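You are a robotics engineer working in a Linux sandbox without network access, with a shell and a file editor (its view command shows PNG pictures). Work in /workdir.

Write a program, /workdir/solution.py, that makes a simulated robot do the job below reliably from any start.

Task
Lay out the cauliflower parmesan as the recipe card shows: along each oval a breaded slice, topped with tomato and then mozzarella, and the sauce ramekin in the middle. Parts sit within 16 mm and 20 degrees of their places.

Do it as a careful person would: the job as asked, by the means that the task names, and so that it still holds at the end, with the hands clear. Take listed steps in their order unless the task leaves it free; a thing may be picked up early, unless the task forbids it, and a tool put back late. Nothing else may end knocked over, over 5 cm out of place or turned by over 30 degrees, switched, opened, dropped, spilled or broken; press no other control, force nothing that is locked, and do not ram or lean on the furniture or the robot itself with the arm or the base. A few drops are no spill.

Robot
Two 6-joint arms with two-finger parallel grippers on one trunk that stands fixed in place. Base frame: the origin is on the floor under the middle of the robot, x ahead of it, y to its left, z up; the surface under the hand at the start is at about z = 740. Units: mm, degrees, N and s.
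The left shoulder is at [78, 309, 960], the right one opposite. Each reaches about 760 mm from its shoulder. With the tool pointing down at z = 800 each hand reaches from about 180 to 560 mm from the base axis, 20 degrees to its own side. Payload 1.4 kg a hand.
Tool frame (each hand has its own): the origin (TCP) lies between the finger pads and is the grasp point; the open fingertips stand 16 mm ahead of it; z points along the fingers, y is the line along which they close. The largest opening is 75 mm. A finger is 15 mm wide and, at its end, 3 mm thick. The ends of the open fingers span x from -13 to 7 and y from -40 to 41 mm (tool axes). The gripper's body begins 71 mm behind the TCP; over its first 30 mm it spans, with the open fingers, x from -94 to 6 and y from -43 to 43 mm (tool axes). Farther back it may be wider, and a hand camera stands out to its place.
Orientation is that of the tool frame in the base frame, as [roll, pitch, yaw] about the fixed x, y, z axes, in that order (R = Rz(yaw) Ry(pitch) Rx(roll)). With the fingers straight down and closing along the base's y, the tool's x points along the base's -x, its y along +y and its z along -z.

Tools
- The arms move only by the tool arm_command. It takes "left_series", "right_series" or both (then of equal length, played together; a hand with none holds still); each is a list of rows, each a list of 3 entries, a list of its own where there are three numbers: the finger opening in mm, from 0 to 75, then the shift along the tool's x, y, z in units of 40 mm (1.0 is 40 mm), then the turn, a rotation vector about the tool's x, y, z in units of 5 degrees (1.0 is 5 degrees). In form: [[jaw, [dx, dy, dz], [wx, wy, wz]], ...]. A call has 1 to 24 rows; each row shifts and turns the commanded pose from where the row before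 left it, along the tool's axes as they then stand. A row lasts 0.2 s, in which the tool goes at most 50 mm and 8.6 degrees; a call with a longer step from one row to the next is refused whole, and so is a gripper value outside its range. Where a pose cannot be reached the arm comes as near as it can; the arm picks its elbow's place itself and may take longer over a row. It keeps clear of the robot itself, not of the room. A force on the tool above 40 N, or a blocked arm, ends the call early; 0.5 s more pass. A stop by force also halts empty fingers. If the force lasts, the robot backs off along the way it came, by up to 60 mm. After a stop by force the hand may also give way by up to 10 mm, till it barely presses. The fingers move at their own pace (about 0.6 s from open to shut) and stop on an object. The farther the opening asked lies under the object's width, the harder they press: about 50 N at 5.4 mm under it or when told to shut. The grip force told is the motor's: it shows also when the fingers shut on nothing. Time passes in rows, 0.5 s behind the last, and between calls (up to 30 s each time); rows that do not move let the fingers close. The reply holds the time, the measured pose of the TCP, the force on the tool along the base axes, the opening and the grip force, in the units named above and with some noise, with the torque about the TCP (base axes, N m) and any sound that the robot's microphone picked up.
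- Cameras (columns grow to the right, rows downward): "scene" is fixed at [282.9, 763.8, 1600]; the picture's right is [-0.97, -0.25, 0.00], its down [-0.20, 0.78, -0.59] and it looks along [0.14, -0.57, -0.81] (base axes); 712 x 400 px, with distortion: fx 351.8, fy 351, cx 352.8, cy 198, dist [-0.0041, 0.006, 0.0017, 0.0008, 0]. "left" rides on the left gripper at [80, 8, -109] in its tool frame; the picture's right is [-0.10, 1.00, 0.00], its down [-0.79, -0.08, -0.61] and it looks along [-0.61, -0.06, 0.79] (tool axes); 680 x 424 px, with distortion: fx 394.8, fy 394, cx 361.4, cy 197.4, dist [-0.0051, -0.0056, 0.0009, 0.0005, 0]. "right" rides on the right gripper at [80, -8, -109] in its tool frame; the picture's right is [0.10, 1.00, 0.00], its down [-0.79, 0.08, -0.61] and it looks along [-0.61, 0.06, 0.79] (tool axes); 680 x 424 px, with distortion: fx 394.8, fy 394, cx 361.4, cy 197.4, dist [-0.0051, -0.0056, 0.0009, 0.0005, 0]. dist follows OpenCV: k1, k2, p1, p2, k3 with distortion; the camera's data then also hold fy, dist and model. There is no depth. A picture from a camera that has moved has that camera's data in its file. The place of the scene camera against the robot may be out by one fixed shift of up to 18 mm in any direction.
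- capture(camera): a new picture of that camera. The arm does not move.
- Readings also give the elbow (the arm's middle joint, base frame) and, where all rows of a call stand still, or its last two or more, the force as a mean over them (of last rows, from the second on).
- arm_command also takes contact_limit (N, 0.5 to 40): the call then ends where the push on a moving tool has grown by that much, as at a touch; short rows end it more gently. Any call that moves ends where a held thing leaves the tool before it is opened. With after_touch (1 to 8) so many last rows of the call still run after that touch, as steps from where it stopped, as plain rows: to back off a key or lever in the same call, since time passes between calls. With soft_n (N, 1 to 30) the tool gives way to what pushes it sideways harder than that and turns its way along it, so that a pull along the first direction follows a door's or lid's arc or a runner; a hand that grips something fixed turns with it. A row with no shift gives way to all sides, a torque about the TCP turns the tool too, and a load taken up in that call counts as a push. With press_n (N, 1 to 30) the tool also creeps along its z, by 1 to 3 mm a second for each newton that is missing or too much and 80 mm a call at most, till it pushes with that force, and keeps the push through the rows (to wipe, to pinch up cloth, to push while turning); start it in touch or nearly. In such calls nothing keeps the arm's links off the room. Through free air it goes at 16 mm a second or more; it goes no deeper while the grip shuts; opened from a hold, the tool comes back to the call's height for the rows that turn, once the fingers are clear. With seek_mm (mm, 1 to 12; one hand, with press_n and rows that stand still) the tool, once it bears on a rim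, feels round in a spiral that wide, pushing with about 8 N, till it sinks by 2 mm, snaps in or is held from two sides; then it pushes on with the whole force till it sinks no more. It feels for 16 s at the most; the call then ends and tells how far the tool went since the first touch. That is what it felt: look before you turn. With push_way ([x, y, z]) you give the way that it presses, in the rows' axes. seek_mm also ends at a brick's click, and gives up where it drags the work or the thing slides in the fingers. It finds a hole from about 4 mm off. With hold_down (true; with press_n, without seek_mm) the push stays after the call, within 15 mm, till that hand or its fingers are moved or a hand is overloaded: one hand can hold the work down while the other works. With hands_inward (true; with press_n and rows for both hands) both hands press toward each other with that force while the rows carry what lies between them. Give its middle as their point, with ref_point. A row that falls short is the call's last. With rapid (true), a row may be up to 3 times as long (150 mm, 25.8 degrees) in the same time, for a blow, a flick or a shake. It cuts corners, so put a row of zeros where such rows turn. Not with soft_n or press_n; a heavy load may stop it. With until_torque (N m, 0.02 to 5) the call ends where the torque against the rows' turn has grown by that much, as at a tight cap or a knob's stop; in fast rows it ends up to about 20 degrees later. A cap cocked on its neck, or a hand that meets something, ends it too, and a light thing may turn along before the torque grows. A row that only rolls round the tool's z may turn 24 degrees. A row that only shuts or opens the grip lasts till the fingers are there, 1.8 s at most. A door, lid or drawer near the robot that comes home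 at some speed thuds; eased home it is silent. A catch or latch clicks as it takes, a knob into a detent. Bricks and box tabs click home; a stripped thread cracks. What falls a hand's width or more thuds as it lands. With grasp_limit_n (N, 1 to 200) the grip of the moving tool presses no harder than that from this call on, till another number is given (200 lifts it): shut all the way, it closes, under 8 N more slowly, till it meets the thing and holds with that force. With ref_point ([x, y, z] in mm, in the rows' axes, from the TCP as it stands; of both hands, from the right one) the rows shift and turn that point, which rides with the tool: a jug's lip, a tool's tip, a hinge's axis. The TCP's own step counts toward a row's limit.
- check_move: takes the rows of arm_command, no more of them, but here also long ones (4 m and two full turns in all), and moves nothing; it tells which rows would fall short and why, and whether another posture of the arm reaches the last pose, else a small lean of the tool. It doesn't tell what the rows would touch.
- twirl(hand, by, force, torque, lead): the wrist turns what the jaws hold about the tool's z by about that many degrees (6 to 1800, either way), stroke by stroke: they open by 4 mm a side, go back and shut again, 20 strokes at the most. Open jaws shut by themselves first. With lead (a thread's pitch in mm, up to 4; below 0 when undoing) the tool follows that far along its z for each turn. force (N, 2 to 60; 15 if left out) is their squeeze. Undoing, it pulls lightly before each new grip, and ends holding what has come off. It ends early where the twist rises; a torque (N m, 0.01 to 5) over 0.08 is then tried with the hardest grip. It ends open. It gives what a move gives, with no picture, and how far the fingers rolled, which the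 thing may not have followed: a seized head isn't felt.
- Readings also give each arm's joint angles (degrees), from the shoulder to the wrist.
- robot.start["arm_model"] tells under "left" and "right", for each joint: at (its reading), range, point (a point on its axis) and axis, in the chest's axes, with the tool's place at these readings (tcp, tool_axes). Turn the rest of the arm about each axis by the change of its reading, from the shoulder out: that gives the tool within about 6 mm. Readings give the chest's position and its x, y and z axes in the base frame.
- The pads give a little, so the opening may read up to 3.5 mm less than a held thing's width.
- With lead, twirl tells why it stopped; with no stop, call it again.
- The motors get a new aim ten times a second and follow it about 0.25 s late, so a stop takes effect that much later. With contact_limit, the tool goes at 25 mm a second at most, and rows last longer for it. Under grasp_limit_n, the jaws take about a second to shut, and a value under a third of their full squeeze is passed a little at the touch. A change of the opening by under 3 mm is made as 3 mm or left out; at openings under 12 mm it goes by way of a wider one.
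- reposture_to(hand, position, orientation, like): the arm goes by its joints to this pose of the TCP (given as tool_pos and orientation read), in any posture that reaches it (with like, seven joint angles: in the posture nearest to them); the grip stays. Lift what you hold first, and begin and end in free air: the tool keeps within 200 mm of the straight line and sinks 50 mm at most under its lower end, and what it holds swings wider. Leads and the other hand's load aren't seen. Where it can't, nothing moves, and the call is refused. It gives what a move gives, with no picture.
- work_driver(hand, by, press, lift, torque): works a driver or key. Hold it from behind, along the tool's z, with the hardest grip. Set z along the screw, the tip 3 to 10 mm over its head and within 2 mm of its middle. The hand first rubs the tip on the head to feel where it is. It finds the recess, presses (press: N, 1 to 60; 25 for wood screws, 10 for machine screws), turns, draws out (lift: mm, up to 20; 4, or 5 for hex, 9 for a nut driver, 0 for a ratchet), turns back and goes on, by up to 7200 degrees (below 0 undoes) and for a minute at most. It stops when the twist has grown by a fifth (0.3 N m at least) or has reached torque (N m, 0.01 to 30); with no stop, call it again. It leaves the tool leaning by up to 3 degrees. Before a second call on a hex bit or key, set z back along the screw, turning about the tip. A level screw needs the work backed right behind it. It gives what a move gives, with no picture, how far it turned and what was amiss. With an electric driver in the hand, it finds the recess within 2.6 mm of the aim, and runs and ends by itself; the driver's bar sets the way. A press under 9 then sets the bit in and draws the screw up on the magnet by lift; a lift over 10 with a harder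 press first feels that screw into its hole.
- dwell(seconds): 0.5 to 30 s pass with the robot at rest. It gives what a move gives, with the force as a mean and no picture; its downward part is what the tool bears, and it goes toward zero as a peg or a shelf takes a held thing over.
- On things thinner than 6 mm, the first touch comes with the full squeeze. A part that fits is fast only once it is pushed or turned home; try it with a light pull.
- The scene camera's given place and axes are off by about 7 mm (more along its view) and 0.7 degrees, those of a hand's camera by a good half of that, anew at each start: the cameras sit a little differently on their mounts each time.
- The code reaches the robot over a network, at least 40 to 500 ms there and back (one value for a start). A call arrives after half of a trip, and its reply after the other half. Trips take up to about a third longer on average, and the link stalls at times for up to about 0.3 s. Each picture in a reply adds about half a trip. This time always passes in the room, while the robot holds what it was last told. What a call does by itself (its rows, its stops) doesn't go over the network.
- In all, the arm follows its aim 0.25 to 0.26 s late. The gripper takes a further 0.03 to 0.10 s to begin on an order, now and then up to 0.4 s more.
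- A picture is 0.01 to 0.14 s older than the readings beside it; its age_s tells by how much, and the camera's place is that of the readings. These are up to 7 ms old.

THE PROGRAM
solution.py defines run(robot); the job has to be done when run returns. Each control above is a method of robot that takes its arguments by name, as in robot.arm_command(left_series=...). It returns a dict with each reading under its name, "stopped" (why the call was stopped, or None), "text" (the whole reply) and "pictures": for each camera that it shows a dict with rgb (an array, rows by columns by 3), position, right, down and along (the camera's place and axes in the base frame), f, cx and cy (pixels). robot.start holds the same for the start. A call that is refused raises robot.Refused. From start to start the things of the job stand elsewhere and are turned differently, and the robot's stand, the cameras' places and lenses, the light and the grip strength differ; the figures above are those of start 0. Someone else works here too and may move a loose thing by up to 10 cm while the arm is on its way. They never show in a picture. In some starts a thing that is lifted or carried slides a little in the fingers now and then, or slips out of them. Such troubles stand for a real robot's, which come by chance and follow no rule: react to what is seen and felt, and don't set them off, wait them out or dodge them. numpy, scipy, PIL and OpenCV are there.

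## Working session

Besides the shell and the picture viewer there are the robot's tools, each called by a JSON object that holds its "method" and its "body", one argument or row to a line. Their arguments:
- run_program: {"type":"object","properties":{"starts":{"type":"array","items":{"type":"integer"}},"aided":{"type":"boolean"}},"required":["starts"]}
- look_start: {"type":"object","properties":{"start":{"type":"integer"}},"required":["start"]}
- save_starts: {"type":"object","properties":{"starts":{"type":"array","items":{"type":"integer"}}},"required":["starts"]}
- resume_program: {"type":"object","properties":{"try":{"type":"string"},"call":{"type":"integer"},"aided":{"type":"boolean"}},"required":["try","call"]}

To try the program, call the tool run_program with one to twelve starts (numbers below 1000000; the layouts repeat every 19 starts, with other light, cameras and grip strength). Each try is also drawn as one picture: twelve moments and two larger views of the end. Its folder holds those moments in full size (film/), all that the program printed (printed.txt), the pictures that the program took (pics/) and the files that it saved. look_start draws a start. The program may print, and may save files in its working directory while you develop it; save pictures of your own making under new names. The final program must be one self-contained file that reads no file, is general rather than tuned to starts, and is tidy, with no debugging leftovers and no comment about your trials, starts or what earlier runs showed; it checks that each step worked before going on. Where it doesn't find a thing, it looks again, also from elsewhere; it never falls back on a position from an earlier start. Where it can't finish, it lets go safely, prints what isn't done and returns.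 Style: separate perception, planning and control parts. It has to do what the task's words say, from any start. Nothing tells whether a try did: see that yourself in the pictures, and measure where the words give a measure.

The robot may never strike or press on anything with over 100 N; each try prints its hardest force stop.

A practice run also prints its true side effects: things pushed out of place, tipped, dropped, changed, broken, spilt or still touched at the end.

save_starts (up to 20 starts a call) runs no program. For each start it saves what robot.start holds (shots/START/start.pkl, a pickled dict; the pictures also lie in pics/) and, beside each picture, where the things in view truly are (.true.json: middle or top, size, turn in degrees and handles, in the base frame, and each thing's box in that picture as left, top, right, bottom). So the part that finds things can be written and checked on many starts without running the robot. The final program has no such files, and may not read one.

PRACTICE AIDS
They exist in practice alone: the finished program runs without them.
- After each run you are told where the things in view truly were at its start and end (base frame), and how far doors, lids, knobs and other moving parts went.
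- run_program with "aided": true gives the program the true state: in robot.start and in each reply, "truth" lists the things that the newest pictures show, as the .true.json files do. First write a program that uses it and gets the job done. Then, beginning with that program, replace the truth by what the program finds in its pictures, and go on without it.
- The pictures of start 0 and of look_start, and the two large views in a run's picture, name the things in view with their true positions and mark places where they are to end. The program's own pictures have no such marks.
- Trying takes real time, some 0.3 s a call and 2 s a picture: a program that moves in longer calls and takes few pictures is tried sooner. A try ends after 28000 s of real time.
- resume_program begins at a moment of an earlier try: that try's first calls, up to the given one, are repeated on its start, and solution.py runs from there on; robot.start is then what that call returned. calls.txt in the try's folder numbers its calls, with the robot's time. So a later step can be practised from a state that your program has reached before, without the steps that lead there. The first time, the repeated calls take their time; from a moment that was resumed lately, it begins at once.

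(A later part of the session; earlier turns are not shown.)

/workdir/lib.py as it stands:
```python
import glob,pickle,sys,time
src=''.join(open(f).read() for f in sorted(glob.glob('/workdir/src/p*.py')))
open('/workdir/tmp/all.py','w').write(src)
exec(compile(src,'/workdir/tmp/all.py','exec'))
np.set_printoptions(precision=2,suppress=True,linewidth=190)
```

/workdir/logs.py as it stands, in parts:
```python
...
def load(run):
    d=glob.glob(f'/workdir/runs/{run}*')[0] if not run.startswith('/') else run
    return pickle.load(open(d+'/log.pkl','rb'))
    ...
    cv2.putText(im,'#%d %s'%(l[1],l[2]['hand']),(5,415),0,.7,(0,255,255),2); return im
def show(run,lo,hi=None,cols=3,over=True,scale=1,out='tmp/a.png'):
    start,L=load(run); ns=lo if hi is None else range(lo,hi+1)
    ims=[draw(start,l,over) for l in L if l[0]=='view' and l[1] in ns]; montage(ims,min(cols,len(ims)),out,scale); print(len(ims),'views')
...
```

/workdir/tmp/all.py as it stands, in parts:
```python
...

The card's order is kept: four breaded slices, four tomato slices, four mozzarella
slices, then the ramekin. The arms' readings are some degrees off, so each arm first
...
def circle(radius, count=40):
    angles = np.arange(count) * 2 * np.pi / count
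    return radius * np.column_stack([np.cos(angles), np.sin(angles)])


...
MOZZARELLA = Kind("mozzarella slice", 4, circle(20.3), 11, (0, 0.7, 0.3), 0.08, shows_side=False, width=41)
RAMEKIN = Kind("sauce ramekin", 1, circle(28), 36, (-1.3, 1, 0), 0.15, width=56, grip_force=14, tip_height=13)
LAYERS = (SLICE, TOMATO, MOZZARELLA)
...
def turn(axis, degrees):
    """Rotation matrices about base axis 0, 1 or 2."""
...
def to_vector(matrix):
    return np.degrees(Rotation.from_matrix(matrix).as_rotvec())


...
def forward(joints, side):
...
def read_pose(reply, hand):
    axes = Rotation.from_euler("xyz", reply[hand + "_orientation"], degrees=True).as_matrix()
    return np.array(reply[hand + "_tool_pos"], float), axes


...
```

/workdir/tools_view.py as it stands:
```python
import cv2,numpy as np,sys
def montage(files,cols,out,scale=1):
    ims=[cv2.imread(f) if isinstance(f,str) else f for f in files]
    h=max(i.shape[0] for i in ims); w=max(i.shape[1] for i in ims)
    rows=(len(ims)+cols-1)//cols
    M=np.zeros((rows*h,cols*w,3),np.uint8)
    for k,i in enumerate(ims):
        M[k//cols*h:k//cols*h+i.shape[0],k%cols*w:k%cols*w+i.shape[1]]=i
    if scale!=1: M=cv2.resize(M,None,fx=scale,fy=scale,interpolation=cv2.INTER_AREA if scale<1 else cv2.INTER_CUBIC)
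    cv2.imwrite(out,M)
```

```bash
cd /workdir && cat > t9.py <<'EOF'
from logs import *
import collections
start,L=load(sys.argv[1])
keys=collections.Counter()
for l in L:
    if l[0]=='call' and l[2]!='capture':
        for k in l[4]:
            if not k.startswith(('left_','right_')) or 'reach' in k: keys[k[:60]]+=1
        ks=[k for k in l[4] if 'reach' in k or 'short' in k]
        if ks: print(l[1],[(k[:100],str(l[4][k])[:150]) for k in ks])
print(keys)
EOF
python t9.py 008 | cut -c1-330 | head -30
```

```text
629 [('right hand out of reach, approached as far as the arm can', 'row 19 (row 19: joint 4 at its end (1 is at the shoulder); short by 10.0 mm and 6.0 degrees)')]
630 [('right hand out of reach, approached as far as the arm can', 'row 2 (row 2: joint 4 at its end (1 is at the shoulder); short by 12.0 mm and 3.0 degrees)')]
635 [('right hand out of reach, approached as far as the arm can', 'row 10 (row 10: joint 6 at its end (1 is at the shoulder); short by 1.0 mm and 5.0 degrees)')]
636 [('right hand out of reach, approached as far as the arm can', 'row 13 (row 13: joint 4 at its end (1 is at the shoulder); short by 7.0 mm and 3.0 degrees)')]
637 [('right hand out of reach, approached as far as the arm can', 'row 14 (row 14: joint 6 at its end (1 is at the shoulder); short by 12.0 mm and 5.0 degrees)')]
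642 [('right hand out of reach, approached as far as the arm can', 'row 3 (row 3: the arm would meet the other arm; short by 5.0 mm and 2.0 degrees)')]
643 [('right hand out of reach, approached as far as the arm can', 'row 8 (row 8: joint 4 at its end (1 is at the shoulder); short by 11.0 mm and 5.0 degrees)')]
663 [('right hand out of reach, approached as far as the arm can', 'row 10 (row 10: joint 6 at its end (1 is at the shoulder); short by 19.0 mm and 7.0 degrees)')]
664 [('right hand out of reach, approached as far as the arm can', 'row 12 (row 12: joint 4 at its end (1 is at the shoulder); short by 6.0 mm and 3.0 degrees)')]
669 [('right hand out of reach, approached as far as the arm can', 'row 16 (row 16: joint 6 at its end (1 is at the shoulder); short by 3.0 mm and 4.0 degrees)')]
670 [('right hand out of reach, approached as far as the arm can', 'row 2 (row 2: joint 6 at its end (1 is at the shoulder); short by 10.0 mm and 2.0 degrees)')]
678 [('right hand out of reach, approached as far as the arm can', 'row 1 (row 1: joint 6 at its end (1 is at the shoulder); short by 5.0 mm and 3.0 degrees)')]
679 [('right hand out of reach, approached as far as the arm can', 'row 1 (row 1: joint 6 at its end (1 is at the shoulder); short by 5.0 mm and 5.0 degrees)')]
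683 [('right hand out of reach, approached as far as the arm can', "row 10 (row 10: the arm would meet the robot's body; short by 16.0 mm and 4.0 degrees)")]
684 [('right hand out of reach, approached as far as the arm can', "row 1 (row 1: the arm would meet the robot's body; short by 23.0 mm and 3.0 degrees)")]
686 [('right hand out of reach, approached as far as the arm can', 'row 10 (row 10: joint 4 at its end (1 is at the shoulder); short by 20.0 mm and 1.0 degrees)')]
687 [('right hand out of reach, approached as far as the arm can', "row 11 (row 11: the arm would meet the robot's body; short by 19.0 mm and 2.0 degrees)")]
688 [('right hand out of reach, approached as far as the arm can', "row 1 (row 1: the arm would meet the robot's body; short by 9.0 mm and 2.0 degrees)")]
690 [('right hand out of reach, approached as far as the arm can', "row 1 (row 1: the arm would meet the robot's body; short by 28.0 mm and 1.0 degrees)")]
694 [('right hand out of reach, approached as far as the arm can', "row 5 (row 5: the arm would meet the robot's body; short by 7.0 mm and 1.0 degrees)")]
695 [('right hand out of reach, approached as far as the arm can', "row 1 (row 1: the arm would meet the robot's body; short by 26.0 mm and 5.0 degrees)")]
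707 [('right hand out of reach, approached as far as the arm can', "row 1 (row 1: the arm would meet the robot's body; short by 28.0 mm and 5.0 degrees)")]
712 [('right hand out of reach, approached as far as the arm can', "row 1 (row 1: the arm would meet the robot's body; short by 28.0 mm and 5.0 degrees)")]
719 [('right hand out of reach, approached as far as the arm can', "row 1 (row 1: the arm would meet the robot's body; short by 29.0 mm and 5.0 degrees)")]
720 [('right hand out of reach, approached as far as the arm can', "row 1 (row 1: the arm would meet the robot's body; short by 11.0 mm and 2.0 degrees)")]
722 [('right hand out of reach, approached as far as the arm can', 'row 11 (row 11: joint 6 at its end (1 is at the shoulder); short by 16.0 mm and 3.0 degrees)')]
725 [('right hand out of reach, approached as far as the arm can', 'row 1 (row 1: joint 6 at its end (1 is at the shoulder); short by 13.0 mm and 1.0 degrees)')]
728 [('right hand out of reach, approached as far as the arm can', 'row 3 (row 3: joint 4 at its end (1 is at the shoulder); short by 9.0 mm and 1.0 degrees)')]
731 [('right hand out of reach, approached as far as the arm can', 'row 6 (row 6: joint 4 at its end (1 is at the shoulder); short by 31.0 mm and 4.0 degrees)')]
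733 [('right hand out of reach, approached as far as the arm can', 'row 8 (row 8: joint 6 at its end (1 is at the shoulder); short by 4.0 mm and 2.0 degrees)')]Traceback (most recent call last):
  File "/workdir/t9.py", line 10, in <module>
    if ks: print(l[1],[(k[:100],str(l[4][k])[:150]) for k in ks])
           ~~~~~^^^^^^^^^^^^^^^^^^^^^^^^^^^^^^^^^^^^^^^^^^^^^^^^^
BrokenPipeError: [Errno 32] Broken pipe
```

```bash
cd /workdir && cat > t10.py <<'EOF'
from logs import *
start,L=load(sys.argv[1])
np.set_printoptions(precision=1,suppress=True,linewidth=190,sign=' ')
prev={}
for l in L:
    if l[0]=='move':
        d=l[2]; h=d['hand']
        if int(sys.argv[2])<=l[1]<=int(sys.argv[3]) and h in prev:
            f=lambda a:' '.join('%5.1f'%x for x in a)
            print(l[1],h[0],(d['held'] or '-')[0],'q',' '.join('%4.0f'%x for x in d['joints']),'need',f(d['want']-prev[h]['joints']),'lead',f(d['command']-d['joints']),'err',f(d['pose'][:3]-d['goal'][:3]))
        prev[h]=d
EOF
python t10.py 008 122 215
```

```text
123 r - q  -40    8  103   70   -1    1 need -53.2 -47.0  46.1  -7.7   2.6 -15.2 lead  -0.4  -1.3  -1.1   0.7   0.9  -0.9 err  -0.0   1.4   0.8
125 l - q   16   55   53   74   -4 -107 need -24.8  46.6 -49.1   3.3  -2.7 -104.7 lead  -0.5   1.4  -0.6   1.0  -1.1  -0.7 err  -0.1   3.1   2.9
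128 l - q   15   57   57   70   -6 -105 need  -1.3   1.8   3.7  -4.8  -2.3   2.8 lead  -0.5   1.1   1.5  -1.6  -1.2   1.2 err  -0.2   2.8   1.1
129 l - q   15   58   60   64   -6 -104 need  -0.1   1.7   3.6  -5.3  -0.1   0.4 lead  -0.6   1.4   1.2  -1.3  -1.1   0.8 err  -0.4   2.3   2.1
130 l - q   15   59   60   64   -6 -105 need  -0.1   0.4  -0.3   0.3   0.1  -0.3 lead  -0.6   0.9   1.1  -1.2   1.0  -0.3 err  -2.0   1.0  -4.5
131 l - q   15   59   60   65   -6 -104 need   0.0  -0.5  -0.1   0.1  -0.2   0.5 lead  -0.6   0.3  -0.1   0.6  -1.1   0.8 err  -0.6   1.3  -1.8
132 l - q   15   60   62   61   -6 -105 need   0.0   1.4   2.3  -4.1   0.1  -0.0 lead  -0.6   1.2   1.3  -1.5   0.8   0.9 err   2.9   2.4   4.6
133 l - q   15   61   62   60   -6 -104 need   0.0   0.8   0.5  -0.5  -0.2   0.2 lead  -0.6   1.1   1.9  -1.8  -1.0   0.8 err   0.7   1.0   1.6
134 l - q   15   61   63   60   -6 -105 need   0.0  -0.2   0.6  -0.4   0.3  -0.1 lead  -0.5  -1.9   1.3  -1.4   1.0  -0.6 err  -2.2   0.2  -2.6
135 l - q   15   61   62   60   -6 -104 need   0.1   0.0  -0.6   0.4  -0.2   0.2 lead   0.1   1.0  -0.1   0.7  -1.1   0.9 err  -2.4   0.9  -1.7
136 l - q   15   61   62   60   -6 -105 need  -0.2  -0.2  -0.2  -0.2   0.1  -0.0 lead  -0.5   0.8  -0.3   0.6   0.8  -0.6 err  -1.8   0.3  -1.7
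137 l - q   15   61   62   60   -6 -104 need   0.1  -0.2  -0.2  -0.1  -0.2   0.2 lead   0.0   0.8  -0.0   0.6  -0.9   0.8 err   0.7   1.0   0.2
139 l b q   15   58   56   70   -6 -105 need  -0.0  -3.8  -6.6  10.5   0.2  -0.2 lead   0.0  -2.9  -0.5   1.0   1.1  -0.5 err  -2.9  -0.6 -10.4
140 l b q   15   57   56   71   -6 -105 need   0.1  -1.8   1.2  -0.3  -0.4  -0.0 lead   0.1  -3.4   0.0   0.5  -0.9  -0.4 err  -0.1  -1.2  -1.6
142 l b q  -33   25  108   44   -2  -15 need -48.1 -31.5  51.0 -26.3   4.3  90.2 lead  -0.7   0.9  -0.9   1.1   0.9   1.2 err   2.7   1.6   0.9
144 l b q  -23   35   96   46   -0    2 need   9.8  10.0 -12.3   3.0   1.3  16.9 lead   0.2   1.2  -1.3   1.5   0.9   1.3 err   0.2  -0.6   0.1
145 l b q  -23   40   98   40   -0    2 need   0.0   4.7   2.7  -7.2  -0.0   0.3 lead   0.2   1.1   0.9  -1.4   0.8   1.2 err  -0.6  -0.2   0.9
146 l b q  -23   41   99   37   -1    2 need   0.0   1.5   1.1  -2.9  -0.1  -0.2 lead   0.2   1.0   1.1  -1.5  -1.1  -0.4 err   0.3  -0.7   0.6
147 l b q  -23   42   99   37   -0    2 need   0.0   0.6   0.4  -0.9   0.2   0.0 lead   0.2   1.1   0.9  -1.9   0.9  -0.3 err  -2.4   0.6   0.8
148 l b q  -23   42   99   37   -1    2 need   0.0   0.1  -0.1  -0.4  -0.1   0.1 lead   0.2   1.2  -0.8  -2.3  -1.1   1.0 err  -1.4  -0.6   1.5
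149 l b q  -23   42   99   37   -0    2 need   0.0   0.1   0.1  -0.4   0.3  -0.3 lead   0.2   1.3   1.0  -2.7   1.0  -0.7 err  -1.8   0.1   1.1
150 l b q  -23   42   99   37   -1    2 need   0.0   0.1  -0.0  -0.4  -0.1  -0.1 lead   0.2   1.4   1.0  -2.9  -1.1  -0.8 err  -1.9  -0.1   1.1
151 l b q  -23   42   99   36   -0    2 need   0.0   0.1  -0.0  -0.4   0.2  -0.1 lead   0.2   1.5   1.0  -2.8   1.0  -0.8 err  -1.5  -0.1   1.1
153 l - q  -23   36   96   44   -1    1 need  -0.1  -6.6  -3.5   8.8  -0.1  -0.3 lead  -0.4  -2.2  -0.8   1.0  -0.8  -0.0 err   2.6  -1.3  -5.4
154 l - q  -24   38   89   57   -1   -0 need  -0.7   3.2  -6.6  13.4  -0.1  -0.9 lead  -0.7   1.3  -0.8   1.1  -1.2  -0.3 err   3.6   3.5   2.0
156 l - q   25   38   89   55    1   54 need  48.8  -1.1  -0.2  -2.9   1.6  54.0 lead   0.5   1.0  -0.4   0.9   0.8   0.9 err   2.5  -2.2   0.4
158 l - q   19   33   99   44   18   70 need  -5.8  -5.1  10.9 -10.6  17.3  16.6 lead  -0.7  -2.2   1.3  -1.4   1.2   0.9 err  -1.6   2.4  -2.1
159 l - q   19   35  102   39   18   70 need  -0.4   2.7   2.3  -5.2   0.3   0.1 lead  -0.7   0.9   1.5  -1.6   1.1   1.0 err  -0.3   1.9   2.0
160 l - q   19   38  103   34   18   70 need  -0.1   3.0   1.5  -4.4  -0.1   0.1 lead  -0.5   1.0   1.2  -1.4  -1.1   1.0 err  -0.9  -0.3   0.2
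161 l - q   19   39  103   33   18   70 need   0.2   0.8  -0.0  -0.7   0.1  -0.1 lead  -0.2   1.1   1.1  -1.1   1.0  -0.5 err   0.2   1.5   0.5
163 l b q   19   33  100   44   18   71 need  -0.1  -7.0  -3.9  11.1  -0.0   0.1 lead  -0.1  -2.6  -0.8   1.3  -1.0   0.7 err  -1.6  -0.8  -5.2
165 l b q  -20   42   79   52   17   59 need -39.2   9.5 -20.7   7.0  -1.4 -11.1 lead  -0.7   1.0  -0.9   1.1  -0.9  -0.1 err   0.5   2.4   1.1
167 l b q  -22   62   47   53    0    0 need  -1.8  20.0 -32.6   1.8 -16.5 -58.3 lead  -0.6   1.4  -1.4   1.1  -1.1  -0.5 err   0.7   2.6   1.8
168 l b q  -22   65   51   47   -0    1 need  -0.0   2.6   4.6  -7.2  -0.1   0.3 lead  -0.6   1.1   1.2  -1.7  -1.0   0.8 err   0.6   1.4   0.7
169 l b q  -22   65   53   44    0    0 need  -0.0   0.7   1.7  -2.6   0.2  -0.2 lead  -0.5   1.4   0.7  -1.4   1.1  -0.4 err   0.7   1.9   1.2
170 l b q  -22   66   53   43    0    0 need  -0.0   0.7  -0.1  -0.4  -0.1   0.4 lead  -0.6   1.2  -0.4  -1.5   0.9   0.9 err   0.6   2.0  -0.4
171 l b q  -22   66   53   43   -0    1 need  -0.0  -0.2   0.2  -0.1  -0.1   0.2 lead  -0.6  -1.7   1.0  -1.1  -1.0   1.0 err  -0.2   2.0  -1.8
172 l b q  -22   66   53   43    0    1 need  -0.0   0.0  -0.3   0.3   0.2   0.1 lead  -0.5  -1.7  -1.0   1.4   1.0   0.8 err   0.2   0.7  -1.3
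173 l b q  -22   66   53   43   -0    1 need   0.1   0.0  -0.2   0.2  -0.1  -0.2 lead  -0.0  -1.7  -1.1   1.4  -1.0  -0.8 err   0.4   2.1  -0.9
174 l b q  -22   66   53   43    0    1 need  -0.2   0.0  -0.1   0.0   0.2   0.1 lead  -0.4  -1.7  -1.2   1.3   1.0   0.7 err  -0.4   1.4  -1.0
176 l - q  -22   63   46   53   -0    0 need   0.2  -3.6  -6.0   9.6  -0.2  -0.1 lead   0.0  -2.9  -0.7   0.8  -1.0  -0.5 err  -1.7   3.2  -9.1
177 l - q  -22   62   45   54   -0    0 need   0.0  -0.3  -1.4   1.7  -0.0   0.1 lead   0.0  -2.2  -1.7   1.5  -0.8   0.7 err   2.4  -1.6   4.4
178 l - q  -22   67   30   74    1    6 need  -0.6   5.5 -15.8  19.5   0.9   5.9 lead  -0.6   1.9  -1.4   1.7   1.1   1.1 err   4.5   2.5   7.3
181 l - q   32   70   24   77    4   24 need  54.7   1.1  -0.5   1.2   3.3  18.2 lead   0.5  -0.8   3.6  -1.2   0.8   1.0 err   3.1  -2.0   0.1
183 l - q   27   68   36   70   23   67 need  -5.5  -4.1  13.8  -8.5  18.5  43.5 lead  -0.6  -0.1   1.9  -0.2   1.1   1.1 err  -2.1   3.1  -5.7
184 l - q   27   68   43   64   23   68 need  -0.3  -0.9   6.9  -6.7   0.2   0.3 lead  -0.6   0.9   2.1  -1.6   1.1   0.9 err  -3.4  -0.1  -6.1
185 l - q   27   68   43   63   23   67 need  -0.0  -0.8   0.2  -0.3  -0.0  -0.2 lead  -0.5   0.8   0.1   0.7   1.0  -0.4 err  -3.2  -1.6  -8.7
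186 l - q   27   68   42   64   23   68 need   0.2  -0.9  -0.2  -0.0  -0.1   0.3 lead   0.1   0.6   0.8   0.3   0.7   0.9 err  -2.4   1.3  -6.5
187 l - q   27   68   43   63   23   67 need  -0.2  -1.1   0.7  -0.4  -0.2  -0.3 lead  -0.3   0.7   0.2   0.4  -1.2  -0.5 err  -1.8  -1.1  -8.2
188 l - q   27   68   42   63   23   68 need   0.2  -1.0   0.1   0.1   0.1   0.3 lead   0.2   0.5   1.0   0.3   1.0   1.1 err  -0.3   0.9  -6.5
189 l - q   27   70   45   59   23   68 need  -0.2   0.2   3.3  -4.0  -0.0  -0.0 lead  -0.2   0.8   2.2  -2.0   0.9   1.1 err  -2.0  -0.7  -6.4
190 l - q   27   70   45   60   23   68 need   0.1  -0.5   0.6  -0.8  -0.1   0.1 lead   0.3   1.1   1.1  -0.7   0.7   1.1 err  -2.2  -0.1  -1.3
191 l - q   27   70   45   59   23   68 need  -0.2  -0.6   0.8  -1.0  -0.1  -0.0 lead  -0.1   1.1   1.0  -0.5   0.7  -0.4 err  -1.5  -0.7  -1.7
192 l - q   27   70   45   59   23   68 need   0.1  -0.6   0.7  -0.8  -0.1   0.2 lead   0.4   1.2   0.9  -0.5   0.7   1.3 err  -2.0  -0.1  -1.2
193 l - q   27   70   45   59   23   68 need  -0.2  -0.5   0.6  -0.8  -0.1   0.1 lead  -0.2   1.1   1.1  -0.6   0.7   1.2 err  -1.9   0.2  -1.3
194 l - q   27   70   45   59   23   68 need  -0.0  -0.6   0.8  -0.9  -0.1  -0.0 lead  -0.2   1.1   0.9  -0.5   0.7  -0.2 err  -2.4  -0.0  -2.2
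196 l b q   27   68   39   68   22   68 need   0.1  -3.7  -6.7   9.6  -0.2   0.0 lead   0.5  -3.5  -0.2   1.0  -1.0  -0.3 err  -3.3  -3.3 -22.4
197 l b q   27   64   42   68   22   67 need   0.0  -3.8   2.5  -0.4  -0.4  -0.1 lead   0.5  -3.1  -0.4   1.0  -0.9  -0.2 err  -0.2  -1.7  -2.2
199 l b q   -6   46   70   61  -24  -81 need -33.3 -17.8  27.5  -6.2 -46.4 -148.1 lead  -0.7   1.1  -1.3   1.3  -1.2  -0.6 err   0.4   5.7   2.0
201 l b q  -11   56   58   43   -5  -10 need  -5.3  10.6 -12.1 -18.7  20.1  71.3 lead  -0.6   1.4  -1.4   1.0   1.3   1.2 err  -0.7   2.0   0.9
202 l b q  -11   60   61   36   -4   -9 need  -0.1   3.2   3.6  -7.0   0.3   0.3 lead  -0.6   1.4   0.9  -1.5   1.2   0.9 err   1.4   1.3   2.4
203 l b q  -11   61   62   34   -4  -10 need  -0.0   1.2   1.2  -2.2  -0.1  -0.3 lead  -0.6   1.2   1.1  -1.7  -0.8  -0.5 err   0.5   1.6   0.4
204 l b q  -11   61   63   33   -4   -9 need  -0.0   0.4   0.5  -0.9   0.2   0.2 lead  -0.6   1.5   1.1  -1.6   1.3   1.1 err   1.5   1.6   3.0
205 l b q  -11   61   63   33   -4   -9 need  -0.0   0.3  -0.0   0.1  -0.1   0.0 lead  -0.6   1.5   0.7   0.9  -0.8   1.0 err  -0.4   1.6  -0.7
207 l - q  -11   58   59   42   -4   -9 need   0.1  -4.7  -4.4   9.0   0.3   0.1 lead  -0.0  -2.8  -1.0   1.2   1.1  -0.4 err  -1.2   2.0 -11.7
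208 l - q  -11   57   58   43   -4   -9 need   0.0  -0.7  -1.4   2.0  -0.2   0.1 lead  -0.0  -2.6  -1.3   1.4  -1.0   0.9 err  -0.4  -0.2  -0.9
209 l - q  -12   61   38   70   -1   -2 need  -1.4   4.3 -19.4  26.3   3.3   7.0 lead  -0.5   1.5  -1.2   1.3   0.9   0.9 err   2.2   1.4   6.7
212 l - q   29   46   76   59    5 -104 need  41.6 -14.8  37.9 -10.8   6.1 -101.9 lead   0.4   1.2  -0.5  -1.2   1.0  -0.4 err   3.4  -1.1   1.5
214 l - q   31   43   83   56   -1 -113 need   1.7  -3.4   7.8  -2.8  -6.3  -9.3 lead   0.5  -2.7   1.6  -1.4  -1.3  -0.8 err   1.7  -0.6  -3.5
215 l - q   31   45   86   51   -1 -114 need   0.1   1.9   3.0  -5.2  -0.1  -0.2 lead   0.5   0.9   1.5  -1.3  -1.2  -0.4 err   1.7  -0.3   4.4
```

```bash
cd /workdir && ls runs/006_start1 runs/007_start1 runs/005_start1 runs/004_start1 | head -40; python -c "import matplotlib; print(matplotlib.__version__)"; cat > t11.py <<'EOF'
from logs import *
rows=[]
start,L=load('008')
for h in SIDES:
    M=[l[2] for l in L if l[0]=='move' and l[2]['hand']==h and l[1]<600]
    for p,d in zip(M,M[1:]):
        rows.append((p['joints'],d['joints'],d['command'],d['want'],{None:0,'breaded slice':1,'sauce ramekin':2}.get(d['held'],3),SIDES[h],d['goal'][2]))
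P,J,C,Wt,H,S,Z=(np.array(x) for x in zip(*rows)); lead=C-J; mv=J-P
q=np.radians(J); fore=np.sin(q[:,1]+q[:,2]-.24); lev=np.sin(q[:,1])+.6*fore; pit=np.sin(q[:,1]+q[:,2]+q[:,3]-np.pi)
ims=[]
for j,x in ((0,lev),(1,lev),(2,fore),(3,pit),(4,np.sin(q[:,4])),(5,q[:,5])):
    im=np.full((400,500,3),255,np.uint8); lo,hi=x.min(),x.max()
    for v in range(-4,4): cv2.line(im,(0,200-v*50),(500,200-v*50),(200,200,200) if v else (0,0,0),1)
    for i in range(len(x)):
        if abs(mv[i,j])>1.0:
            c=(0,0,255) if H[i]==1 else (255,0,0) if S[i]>0 else (0,160,0)
            cv2.circle(im,(int(10+480*(x[i]-lo)/(hi-lo)),int(200-50*lead[i,j])),3,c,-1 if abs(mv[i,j])>4 else 1)
    cv2.putText(im,'j%d x %.2f..%.2f'%(j+1,lo,hi),(5,20),0,.6,(0,0,0),1); ims.append(im)
cv2.imwrite('tmp/a.png',np.vstack([np.hstack(ims[:3]),np.hstack(ims[3:])]))
EOF
python t11.py
```

```text
runs/004_start1:
calls.txt
film
film.png
pics
printed.txt
solution.py

runs/005_start1:
calls.txt
film
film.png
log.pkl
pics
printed.txt
solution.py

runs/006_start1:
calls.txt
film
film.png
log.pkl
pics
printed.txt
solution.py

runs/007_start1:
calls.txt
film
film.png
log.pkl
pics
printed.txt
solution.pyTraceback (most recent call last):
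  File "<string>", line 1, in <module>
    import matplotlib; print(matplotlib.__version__)
    ^^^^^^^^^^^^^^^^^
ModuleNotFoundError: No module named 'matplotlib'
```

View /workdir/tmp/a.png

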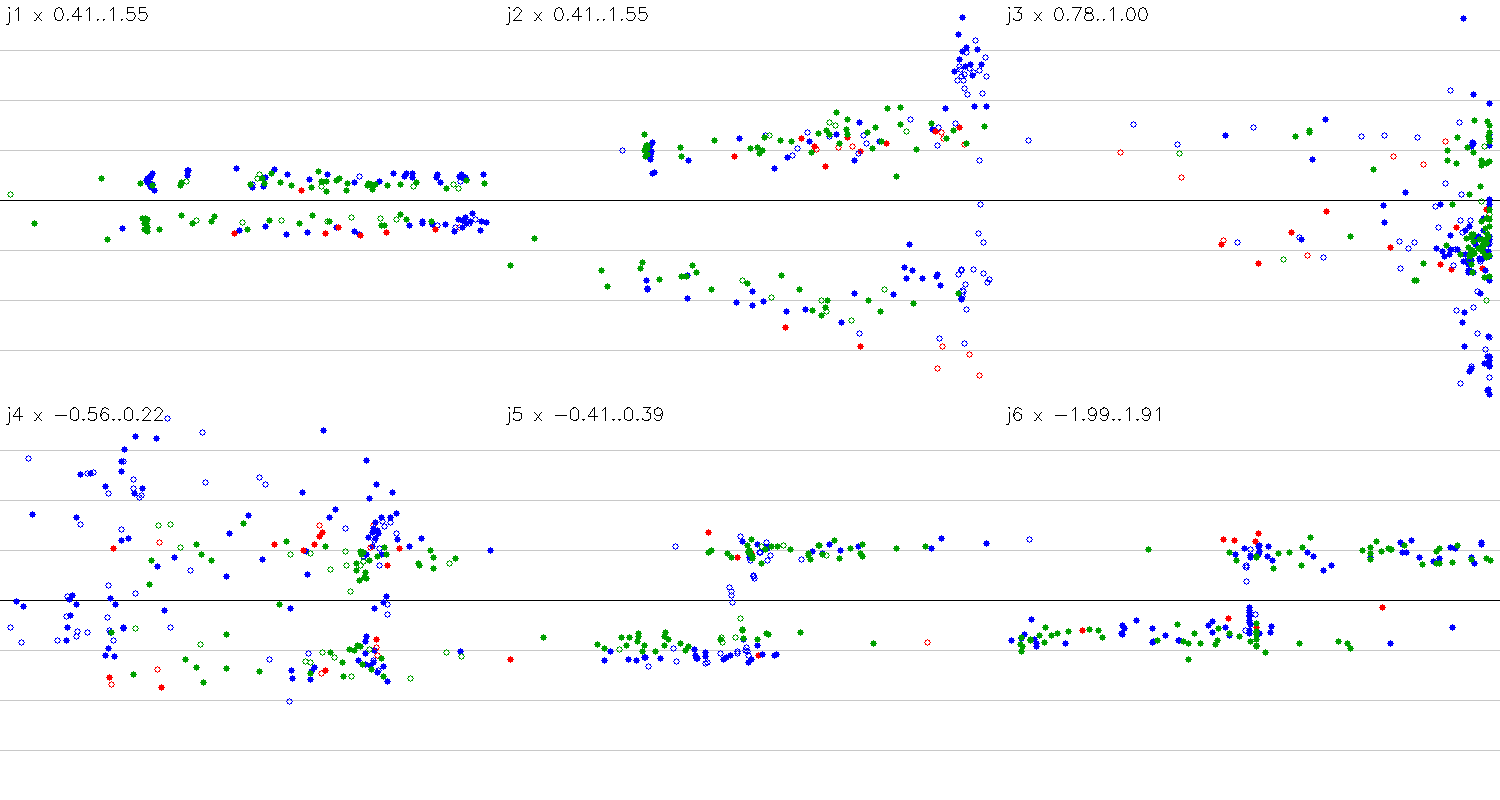

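```bash
cd /workdir && python t10.py 008 285 345 | cut -c1-175; python - <<'EOF'
from logs import *
start,L=load('008')
print([(l[1],l[2],(l[4].get('stopped') or '')[:25]) for l in L if l[0]=='call' and l[1]<620 and (l[2]=='reposture_to' or l[4].get('stopped'))])
EOF
```

```text
285 l - q   40    9  102   71   -1   -2 need  94.4 -54.5  54.9  28.2  -1.8  -4.1 lead   0.5   0.5  -0.7   1.2  -1.0  -0.4 err   4.3   0.9   0.6
287 r - q   20   36   64   78   -8  109 need  59.3  28.8 -39.8   7.9  -7.5 108.6 lead   0.4   1.7  -1.6   1.1  -0.8   0.8 err  -0.0  -2.7   2.8
290 r - q   12   14   94   80    2  -17 need  -7.4 -21.6  31.0   2.4  10.4 -126.2 lead  -0.5  -1.3   0.8  -1.1   1.1  -0.6 err   0.9   1.9   1.0
293 r - q   35   27   81   74   -7 -104 need  23.0  12.7 -13.3  -6.3  -8.5 -87.4 lead   0.3   1.2  -1.0   0.9  -0.9  -0.8 err  -0.2  -2.0  -1.6
296 r - q   13   26   85   73   -6   50 need -22.3  -1.5   4.1   0.0   0.2 154.6 lead  -0.4   1.3  -1.0  -1.0  -0.9   1.0 err   0.7   1.8   0.5
299 r - q  -39    8  103   69   -1    1 need -52.7 -17.7  17.5  -3.9   5.6 -49.3 lead  -0.5   1.1  -1.1  -0.9   1.0  -0.9 err   0.8   0.6  -1.1
301 l - q  -53   58   48   53   -2   -4 need -93.8  49.8 -54.9 -17.6  -0.3  -0.2 lead  -0.5   1.8  -1.6   1.2   0.2   0.7 err   1.5  -0.0   7.4
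304 l - q  -54   67   38   52    1    2 need  -0.6  10.8 -12.0  -0.7   3.3   5.9 lead  -0.4   3.0  -4.3   1.3   1.0   0.9 err  -3.3   7.2  -1.0
305 l - q  -54   70   41   46    1    2 need   0.0   2.7   2.8  -6.8  -0.1   0.2 lead  -0.3   2.1  -0.4  -1.1   1.0   0.8 err  -1.5   1.5  -2.9
306 l - q  -54   70   41   45    1    2 need   0.1  -0.3  -0.1  -0.1   0.0  -0.1 lead   0.1  -1.0  -2.1  -0.3   1.0  -0.4 err   3.2  -1.0  -1.1
307 l - q  -54   70   41   45    1    2 need  -0.3  -0.2  -0.0   0.9   0.0   0.4 lead  -0.2  -1.1  -2.2   2.0   1.0   1.0 err   2.1  -2.1  -0.6
308 l - q  -54   70   42   45    1    2 need   0.0  -0.1  -0.1   0.9   0.0  -0.2 lead  -0.2  -1.1  -2.3   2.8   0.9  -0.7 err   1.9  -1.5  -0.3
309 l - q  -54   70   41   46    1    2 need   0.0   0.0  -0.2   0.8  -0.1  -0.1 lead  -0.2  -1.2  -2.2   2.3  -0.9  -0.6 err   0.0   0.5  -1.5
310 l - q  -54   70   43   44    1    2 need   0.0   1.0   1.4  -2.5   0.3   0.1 lead  -0.1   2.3  -0.4  -0.6   1.2   1.0 err  -1.1   0.5   4.4
311 l - q  -54   71   43   43    1    2 need   0.1   0.9   0.3  -1.3  -0.1  -0.0 lead   0.3   2.6  -0.5  -0.9  -0.8   1.0 err  -1.0   1.5   1.0
313 l t q  -54   69   37   52    1    2 need  -0.1  -2.6  -8.0  10.1   0.2  -0.1 lead  -0.2  -1.5  -3.8   2.6   0.9  -0.4 err  -0.6   4.9 -17.3
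315 l - q  -54   69   36   54    1    2 need   0.2  -0.2  -3.1   3.1  -0.6   0.1 lead   0.5  -1.6  -3.6   2.4  -1.2   1.0 err  -4.0   3.6  -9.1
316 l - q  -54   69   34   56    1    2 need  -0.2   0.0  -2.1   2.0   0.1  -0.1 lead  -0.1  -1.7  -2.8   2.1   0.9  -0.5 err  -2.4   2.1  -4.5
318 l - q   41    9  102   71   -1   -2 need  94.5 -60.9  68.7  14.6  -1.8  -4.1 lead   0.5   0.9  -1.0   1.3  -1.0  -0.4 err   1.8   0.5   0.6
320 r - q   24   23   84   80  -12   58 need  63.7  14.4 -18.6  10.7 -11.1  57.9 lead   0.3   1.0  -0.9   0.6  -0.8   1.0 err  -1.0  -2.3   1.1
323 r - q   34    8  107   68    1  -25 need   9.3 -14.4  23.1 -12.7  12.9 -84.1 lead   0.3  -1.4   1.0  -1.2   1.0  -0.9 err   1.6   0.2   2.0
325 r - q    2   35   76   76    6  -45 need -31.4  27.3 -31.4   8.5   5.2 -20.0 lead  -0.4   1.3  -1.0   0.8   1.1  -0.8 err  -1.7   0.9  -0.8
327 r - q   48    2  113   66  -10  -98 need  45.4 -32.4  36.7 -10.1 -15.7 -52.6 lead   0.4  -1.4  -0.9   0.8  -1.0  -0.8 err   0.8  -0.9   1.3
330 r - q  -39    8  103   70   -1    0 need -87.1   5.5  -9.9   3.3   8.9  98.6 lead  -0.4   1.0  -1.0   0.8   1.0   0.9 err   0.1   1.7  -1.7
332 l - q  -50   63   38   59   -5  -12 need -90.9  56.2 -66.5 -11.2  -3.8  -9.8 lead  -0.3   2.7  -3.1   2.2  -1.3  -0.7 err   2.5   1.6   6.6
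335 l - q  -54   65   43   49    1    2 need  -3.8   2.3   3.4  -9.1   5.6  14.1 lead  -0.5   2.6  -1.4   0.0   1.0   1.1 err   0.9   3.4   0.2
336 l - q  -54   67   47   43    1    2 need  -0.1   2.6   3.2  -5.9   0.0   0.2 lead  -0.5   2.6  -1.0  -0.1   1.1   1.2 err  -0.8   3.9  -4.7
337 l - q  -54   68   47   43    1    2 need  -0.0   0.2  -1.4   0.6   0.0   0.1 lead  -0.5   2.3  -2.1   1.6   1.0   0.7 err  -1.9   5.1  -6.5
338 l - q  -54   67   47   43    1    2 need  -0.0  -0.1  -1.1   0.0  -0.1  -0.5 lead  -0.5  -0.7  -2.7   1.6  -0.8  -0.5 err  -0.7   2.8  -3.7
339 l - q  -54   67   46   43    1    2 need  -0.0  -0.0  -0.6   0.0   0.3  -0.1 lead  -0.4  -0.7  -2.6   1.6   1.2  -0.6 err  -0.6   2.3  -3.1
340 l - q  -54   67   46   44    1    2 need   0.1  -0.0  -0.5   0.0  -0.2  -0.1 lead   0.1  -0.7  -1.9   1.4  -0.9  -0.4 err   1.7   0.8   0.4
341 l - q  -54   68   48   40    1    2 need  -0.2   1.2   1.5  -2.7   0.1   0.1 lead  -0.3   2.4  -0.6  -0.6   0.8   0.9 err   1.0   1.5  -0.2
342 l - q  -54   69   48   40    0    2 need   0.1   0.6  -0.1  -0.5  -0.5  -0.3 lead  -0.2   2.6  -2.0  -0.3  -0.9  -0.5 err   0.2  -1.5   1.8
343 l - q  -54   69   48   40    1    2 need   0.1   0.2  -0.1   0.3   0.4   0.1 lead   0.2   2.5  -2.0   2.3   1.2   1.0 err   2.0  -0.4   1.4
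344 l - q  -54   69   48   40    1    2 need  -0.2   0.1  -0.0   0.2  -0.1  -0.1 lead  -0.2   2.6  -2.1   2.4  -0.8  -0.6 err   0.7  -1.1   1.8
345 l - q  -54   69   47   40    1    2 need   0.1   0.2  -0.1   0.2   0.2   0.0 lead   0.2   2.4  -1.8   2.1   1.3  -0.5 err   2.0  -0.4   1.7
[(1, 'reposture_to', ''), (2, 'reposture_to', '')]
```

```bash
cd /workdir && cat > t12.py <<'EOF'
from logs import *
start,L=load('008')
for h in SIDES:
    s=SIDES[h]; R=[]
    for l in L:
        if l[0]=='call' and l[2]=='arm_command':
            r=l[4]; b,sh,_,e,p,sw,ro=r[h+'_joint angles']; q=np.array([-s*b,sh,e,p,s*(sw-90),s*ro])
            pt,ax=forward(q,s); P,A=read_pose(r,h); d=turn(2,-q[0])@(P-pt); R.append(np.r_[q,d,to_vector(A@ax.T)])
    R=np.array(R)
    for lo,hi in((20,40),(40,50),(50,70),(70,90),(90,130)):
        k=(R[:,2]>lo)&(R[:,2]<=hi); print(h,lo,hi,k.sum(),R[k,6:].mean(0),R[k,6:].std(0))
print(start['chest position'], start['arm_model']['left'] if 0 else '')
# drift over time: residual lead on the parking moves
for h in SIDES:
    for l in L:
        if l[0]=='move' and l[2]['hand']==h and l[1]<620 and abs(l[2]['goal'][2]-950)<.01: print(h,l[1],l[2]['command']-l[2]['joints'])
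EOF
python t12.py
```

```text
left 20 40 131 [-0.03  0.03 -0.02  0.01  0.01  0.  ] [0.22 0.31 0.3  0.05 0.05 0.05]
left 40 50 195 [ 0.02 -0.03  0.02  0.   -0.01 -0.  ] [0.22 0.31 0.31 0.05 0.05 0.05]
left 50 70 183 [ 0.02  0.02  0.03  0.   -0.    0.  ] [0.22 0.28 0.29 0.04 0.05 0.05]
left 70 90 112 [-0.02 -0.03  0.01 -0.01  0.   -0.  ] [0.23 0.24 0.24 0.04 0.05 0.05]
left 90 130 457 [ 0.   -0.01 -0.01 -0.01  0.    0.  ] [0.2  0.18 0.21 0.05 0.05 0.05]
right 20 40 48 [ 0.    0.07  0.02 -0.    0.    0.  ] [0.24 0.27 0.31 0.05 0.06 0.05]
right 40 50 93 [-0.04  0.    0.05 -0.    0.    0.  ] [0.17 0.26 0.31 0.04 0.06 0.05]
right 50 70 197 [ 0.    0.01 -0.    0.   -0.    0.01] [0.19 0.25 0.28 0.04 0.05 0.05]
right 70 90 224 [ 0.03  0.    0.03 -0.   -0.01  0.  ] [0.2  0.22 0.25 0.05 0.05 0.05]
right 90 130 541 [ 0.02 -0.01 -0.   -0.   -0.   -0.  ] [0.2  0.19 0.2  0.04 0.05 0.05]
[0.2, -0.1, 959.9] 
left 30 [ 0.39 -1.61  1.12 -1.25  0.8  -0.68]
left 101 [ 0.34 -1.79  1.16 -1.01  0.84 -0.61]
left 233 [ 0.42 -1.76 -0.83  1.34 -1.27  0.86]
left 285 [ 0.53  0.52 -0.7   1.24 -1.03 -0.41]
left 318 [ 0.47  0.91 -1.    1.32 -1.01 -0.44]
left 358 [ 0.44  0.82 -1.08  1.39 -1.12 -0.49]
left 392 [ 0.34  0.87 -1.21  1.46  0.43 -0.32]
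left 430 [ 0.3   1.08 -1.29  1.57  0.46 -0.34]
left 468 [ 0.19  0.56 -1.09  1.55  0.85 -0.16]
left 507 [ 0.26  0.87 -1.2   1.56 -0.96 -0.22]
left 547 [ 0.3   1.15 -1.4   1.58  0.49  1.02]
left 591 [ 0.25  0.96 -1.4   1.65 -0.95 -0.25]
right 3 [-0.46  0.76 -0.91 -1.03 -0.18  0.61]
right 74 [-0.38  0.87 -1.12 -0.93  0.99 -0.79]
right 123 [-0.38 -1.25 -1.06  0.73  0.91 -0.93]
right 264 [-0.4   1.31 -1.45  0.92  0.93  0.86]
right 299 [-0.46  1.08 -1.09 -0.91  0.98 -0.91]
right 330 [-0.4   1.03 -1.04  0.76  0.96  0.88]
right 370 [-0.58  1.04 -1.22  0.96 -0.76  0.85]
right 406 [-0.63  0.9  -0.75  0.45  1.09 -0.65]
right 442 [-0.55  1.08 -0.69  0.43 -0.58 -0.63]
right 480 [-0.55  1.08 -1.12 -1.29 -0.37 -0.48]
right 518 [-0.58  0.99 -1.09 -1.14  0.95 -0.65]
right 560 [-0.46  1.3  -1.28  0.96 -0.61 -0.69]
right 603 [-0.39  1.15 -0.98  0.63  1.07 -0.47]
```

```bash
cd /workdir && python - <<'EOF'
from logs import *
start,L=load('008')
print([ (j['range'],j['at']) for j in start['arm_model']['left']['joints']] if 'joints' in start['arm_model']['left'] else start['arm_model']['left'].keys())
print([ (j['range'],j['at']) for j in start['arm_model']['right']['joints']])
for l in L:
    if l[0]=='call' and l[4].get('stopped'): print(l[1],l[4]['stopped'][:200]); 
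    if l[0]=='call' and l[1]==1: print({k:v for k,v in l[4].items() if not k.startswith(('left_','right_')) and k not in('text','truth')})
EOF
sed -n 1,40p runs/009_start0/solution.py | tail -5; tail -45 runs/009_start0/solution.py | head -60; cat runs/009_start0/printed.txt | cut -c1-200 | head -50
```

```text
dict_keys(['at', 'range', 'point', 'axis', 'slides', 'tcp', 'tool_axes'])
        for k in range(4): do(0,2)
        do(58,2)
    robot.capture(camera='right')
    for j in (49,47):
        do(j,1,grasp_limit_n=3); do(j,3); do(58,2)
S=[[0,0,0],[0,0,0]]
def run(robot):
    def do(jaw,n=1,tag='',**k):
        r=robot.arm_command(right_series=[[jaw]+S]*n,**k); print(tag,jaw,k,r['time_s'],r['right_grip_width'],r['right_finger_force'],r['stopped']); return r
    for j in (58,54,51,48,45):
        do(j,1,grasp_limit_n=4); do(j,3)
    do(58,2); robot.capture(camera='right')
    for lim in (1,1.5,2,3):
        do(0,1,grasp_limit_n=lim)
        for k in range(4): do(0,2)
        do(58,2)
    robot.capture(camera='right')
    for j in (49,47):
        do(j,1,grasp_limit_n=3); do(j,3); do(58,2)
 58 {'grasp_limit_n': 4} 564.9 58.0 0.1 None
 58 {} 566.1 58.0 0.1 None
 54 {'grasp_limit_n': 4} 567.1 54.0 0.1 None
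 54 {} 568.3 54.0 0.1 None
 51 {'grasp_limit_n': 4} 569.1 50.2 0.4 None
 51 {} 570.3 50.0 0.7 None
 48 {'grasp_limit_n': 4} 571.6 47.9 1.1 None
 48 {} 572.8 47.9 1.6 None
 45 {'grasp_limit_n': 4} 574.1 45.4 2.3 None
 45 {} 575.8 45.0 1.7 None
 58 {} 577.0 58.0 0.0 None
 0 {'grasp_limit_n': 1} 579.0 44.6 5.9 None
 0 {} 580.0 43.7 2.5 None
 0 {} 581.0 43.7 2.5 None
 0 {} 582.0 43.7 1.7 None
 0 {} 583.0 43.7 2.3 None
 58 {} 584.2 57.8 0.1 None
 0 {'grasp_limit_n': 1.5} 585.6 45.9 5.4 None
 0 {} 586.5 45.2 1.9 None
 0 {} 587.5 45.2 1.1 None
 0 {} 588.5 45.2 1.8 None
 0 {} 589.5 45.2 1.6 None
 58 {} 590.7 58.1 0.1 None
 0 {'grasp_limit_n': 2} 592.3 44.5 9.1 None
 0 {} 593.3 41.9 3.9 None
 0 {} 594.3 41.9 3.8 None
 0 {} 595.3 41.9 3.8 None
 0 {} 596.3 41.9 3.5 None
 58 {} 597.5 58.0 0.0 None
 0 {'grasp_limit_n': 3} 599.0 44.6 11.0 None
 0 {} 600.0 42.8 3.3 None
 0 {} 601.0 43.0 3.2 None
 0 {} 602.0 43.0 2.5 None
 0 {} 603.0 43.0 2.7 None
 58 {} 604.2 58.0 0.0 None
 49 {'grasp_limit_n': 3} 605.5 48.1 0.6 None
 49 {} 606.7 48.1 0.4 None
 58 {} 607.7 58.0 0.1 None
 47 {'grasp_limit_n': 3} 608.9 47.2 9.1 None
 47 {} 609.3 44.6 1.5 stopped in row 1 (right hand): the held thing left the tool; the commanded pose is now the measured one
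 58 {} 610.5 57.4 0.0 NoneTraceback (most recent call last):
  File "<stdin>", line 4, in <module>
KeyError: 'joints'
```

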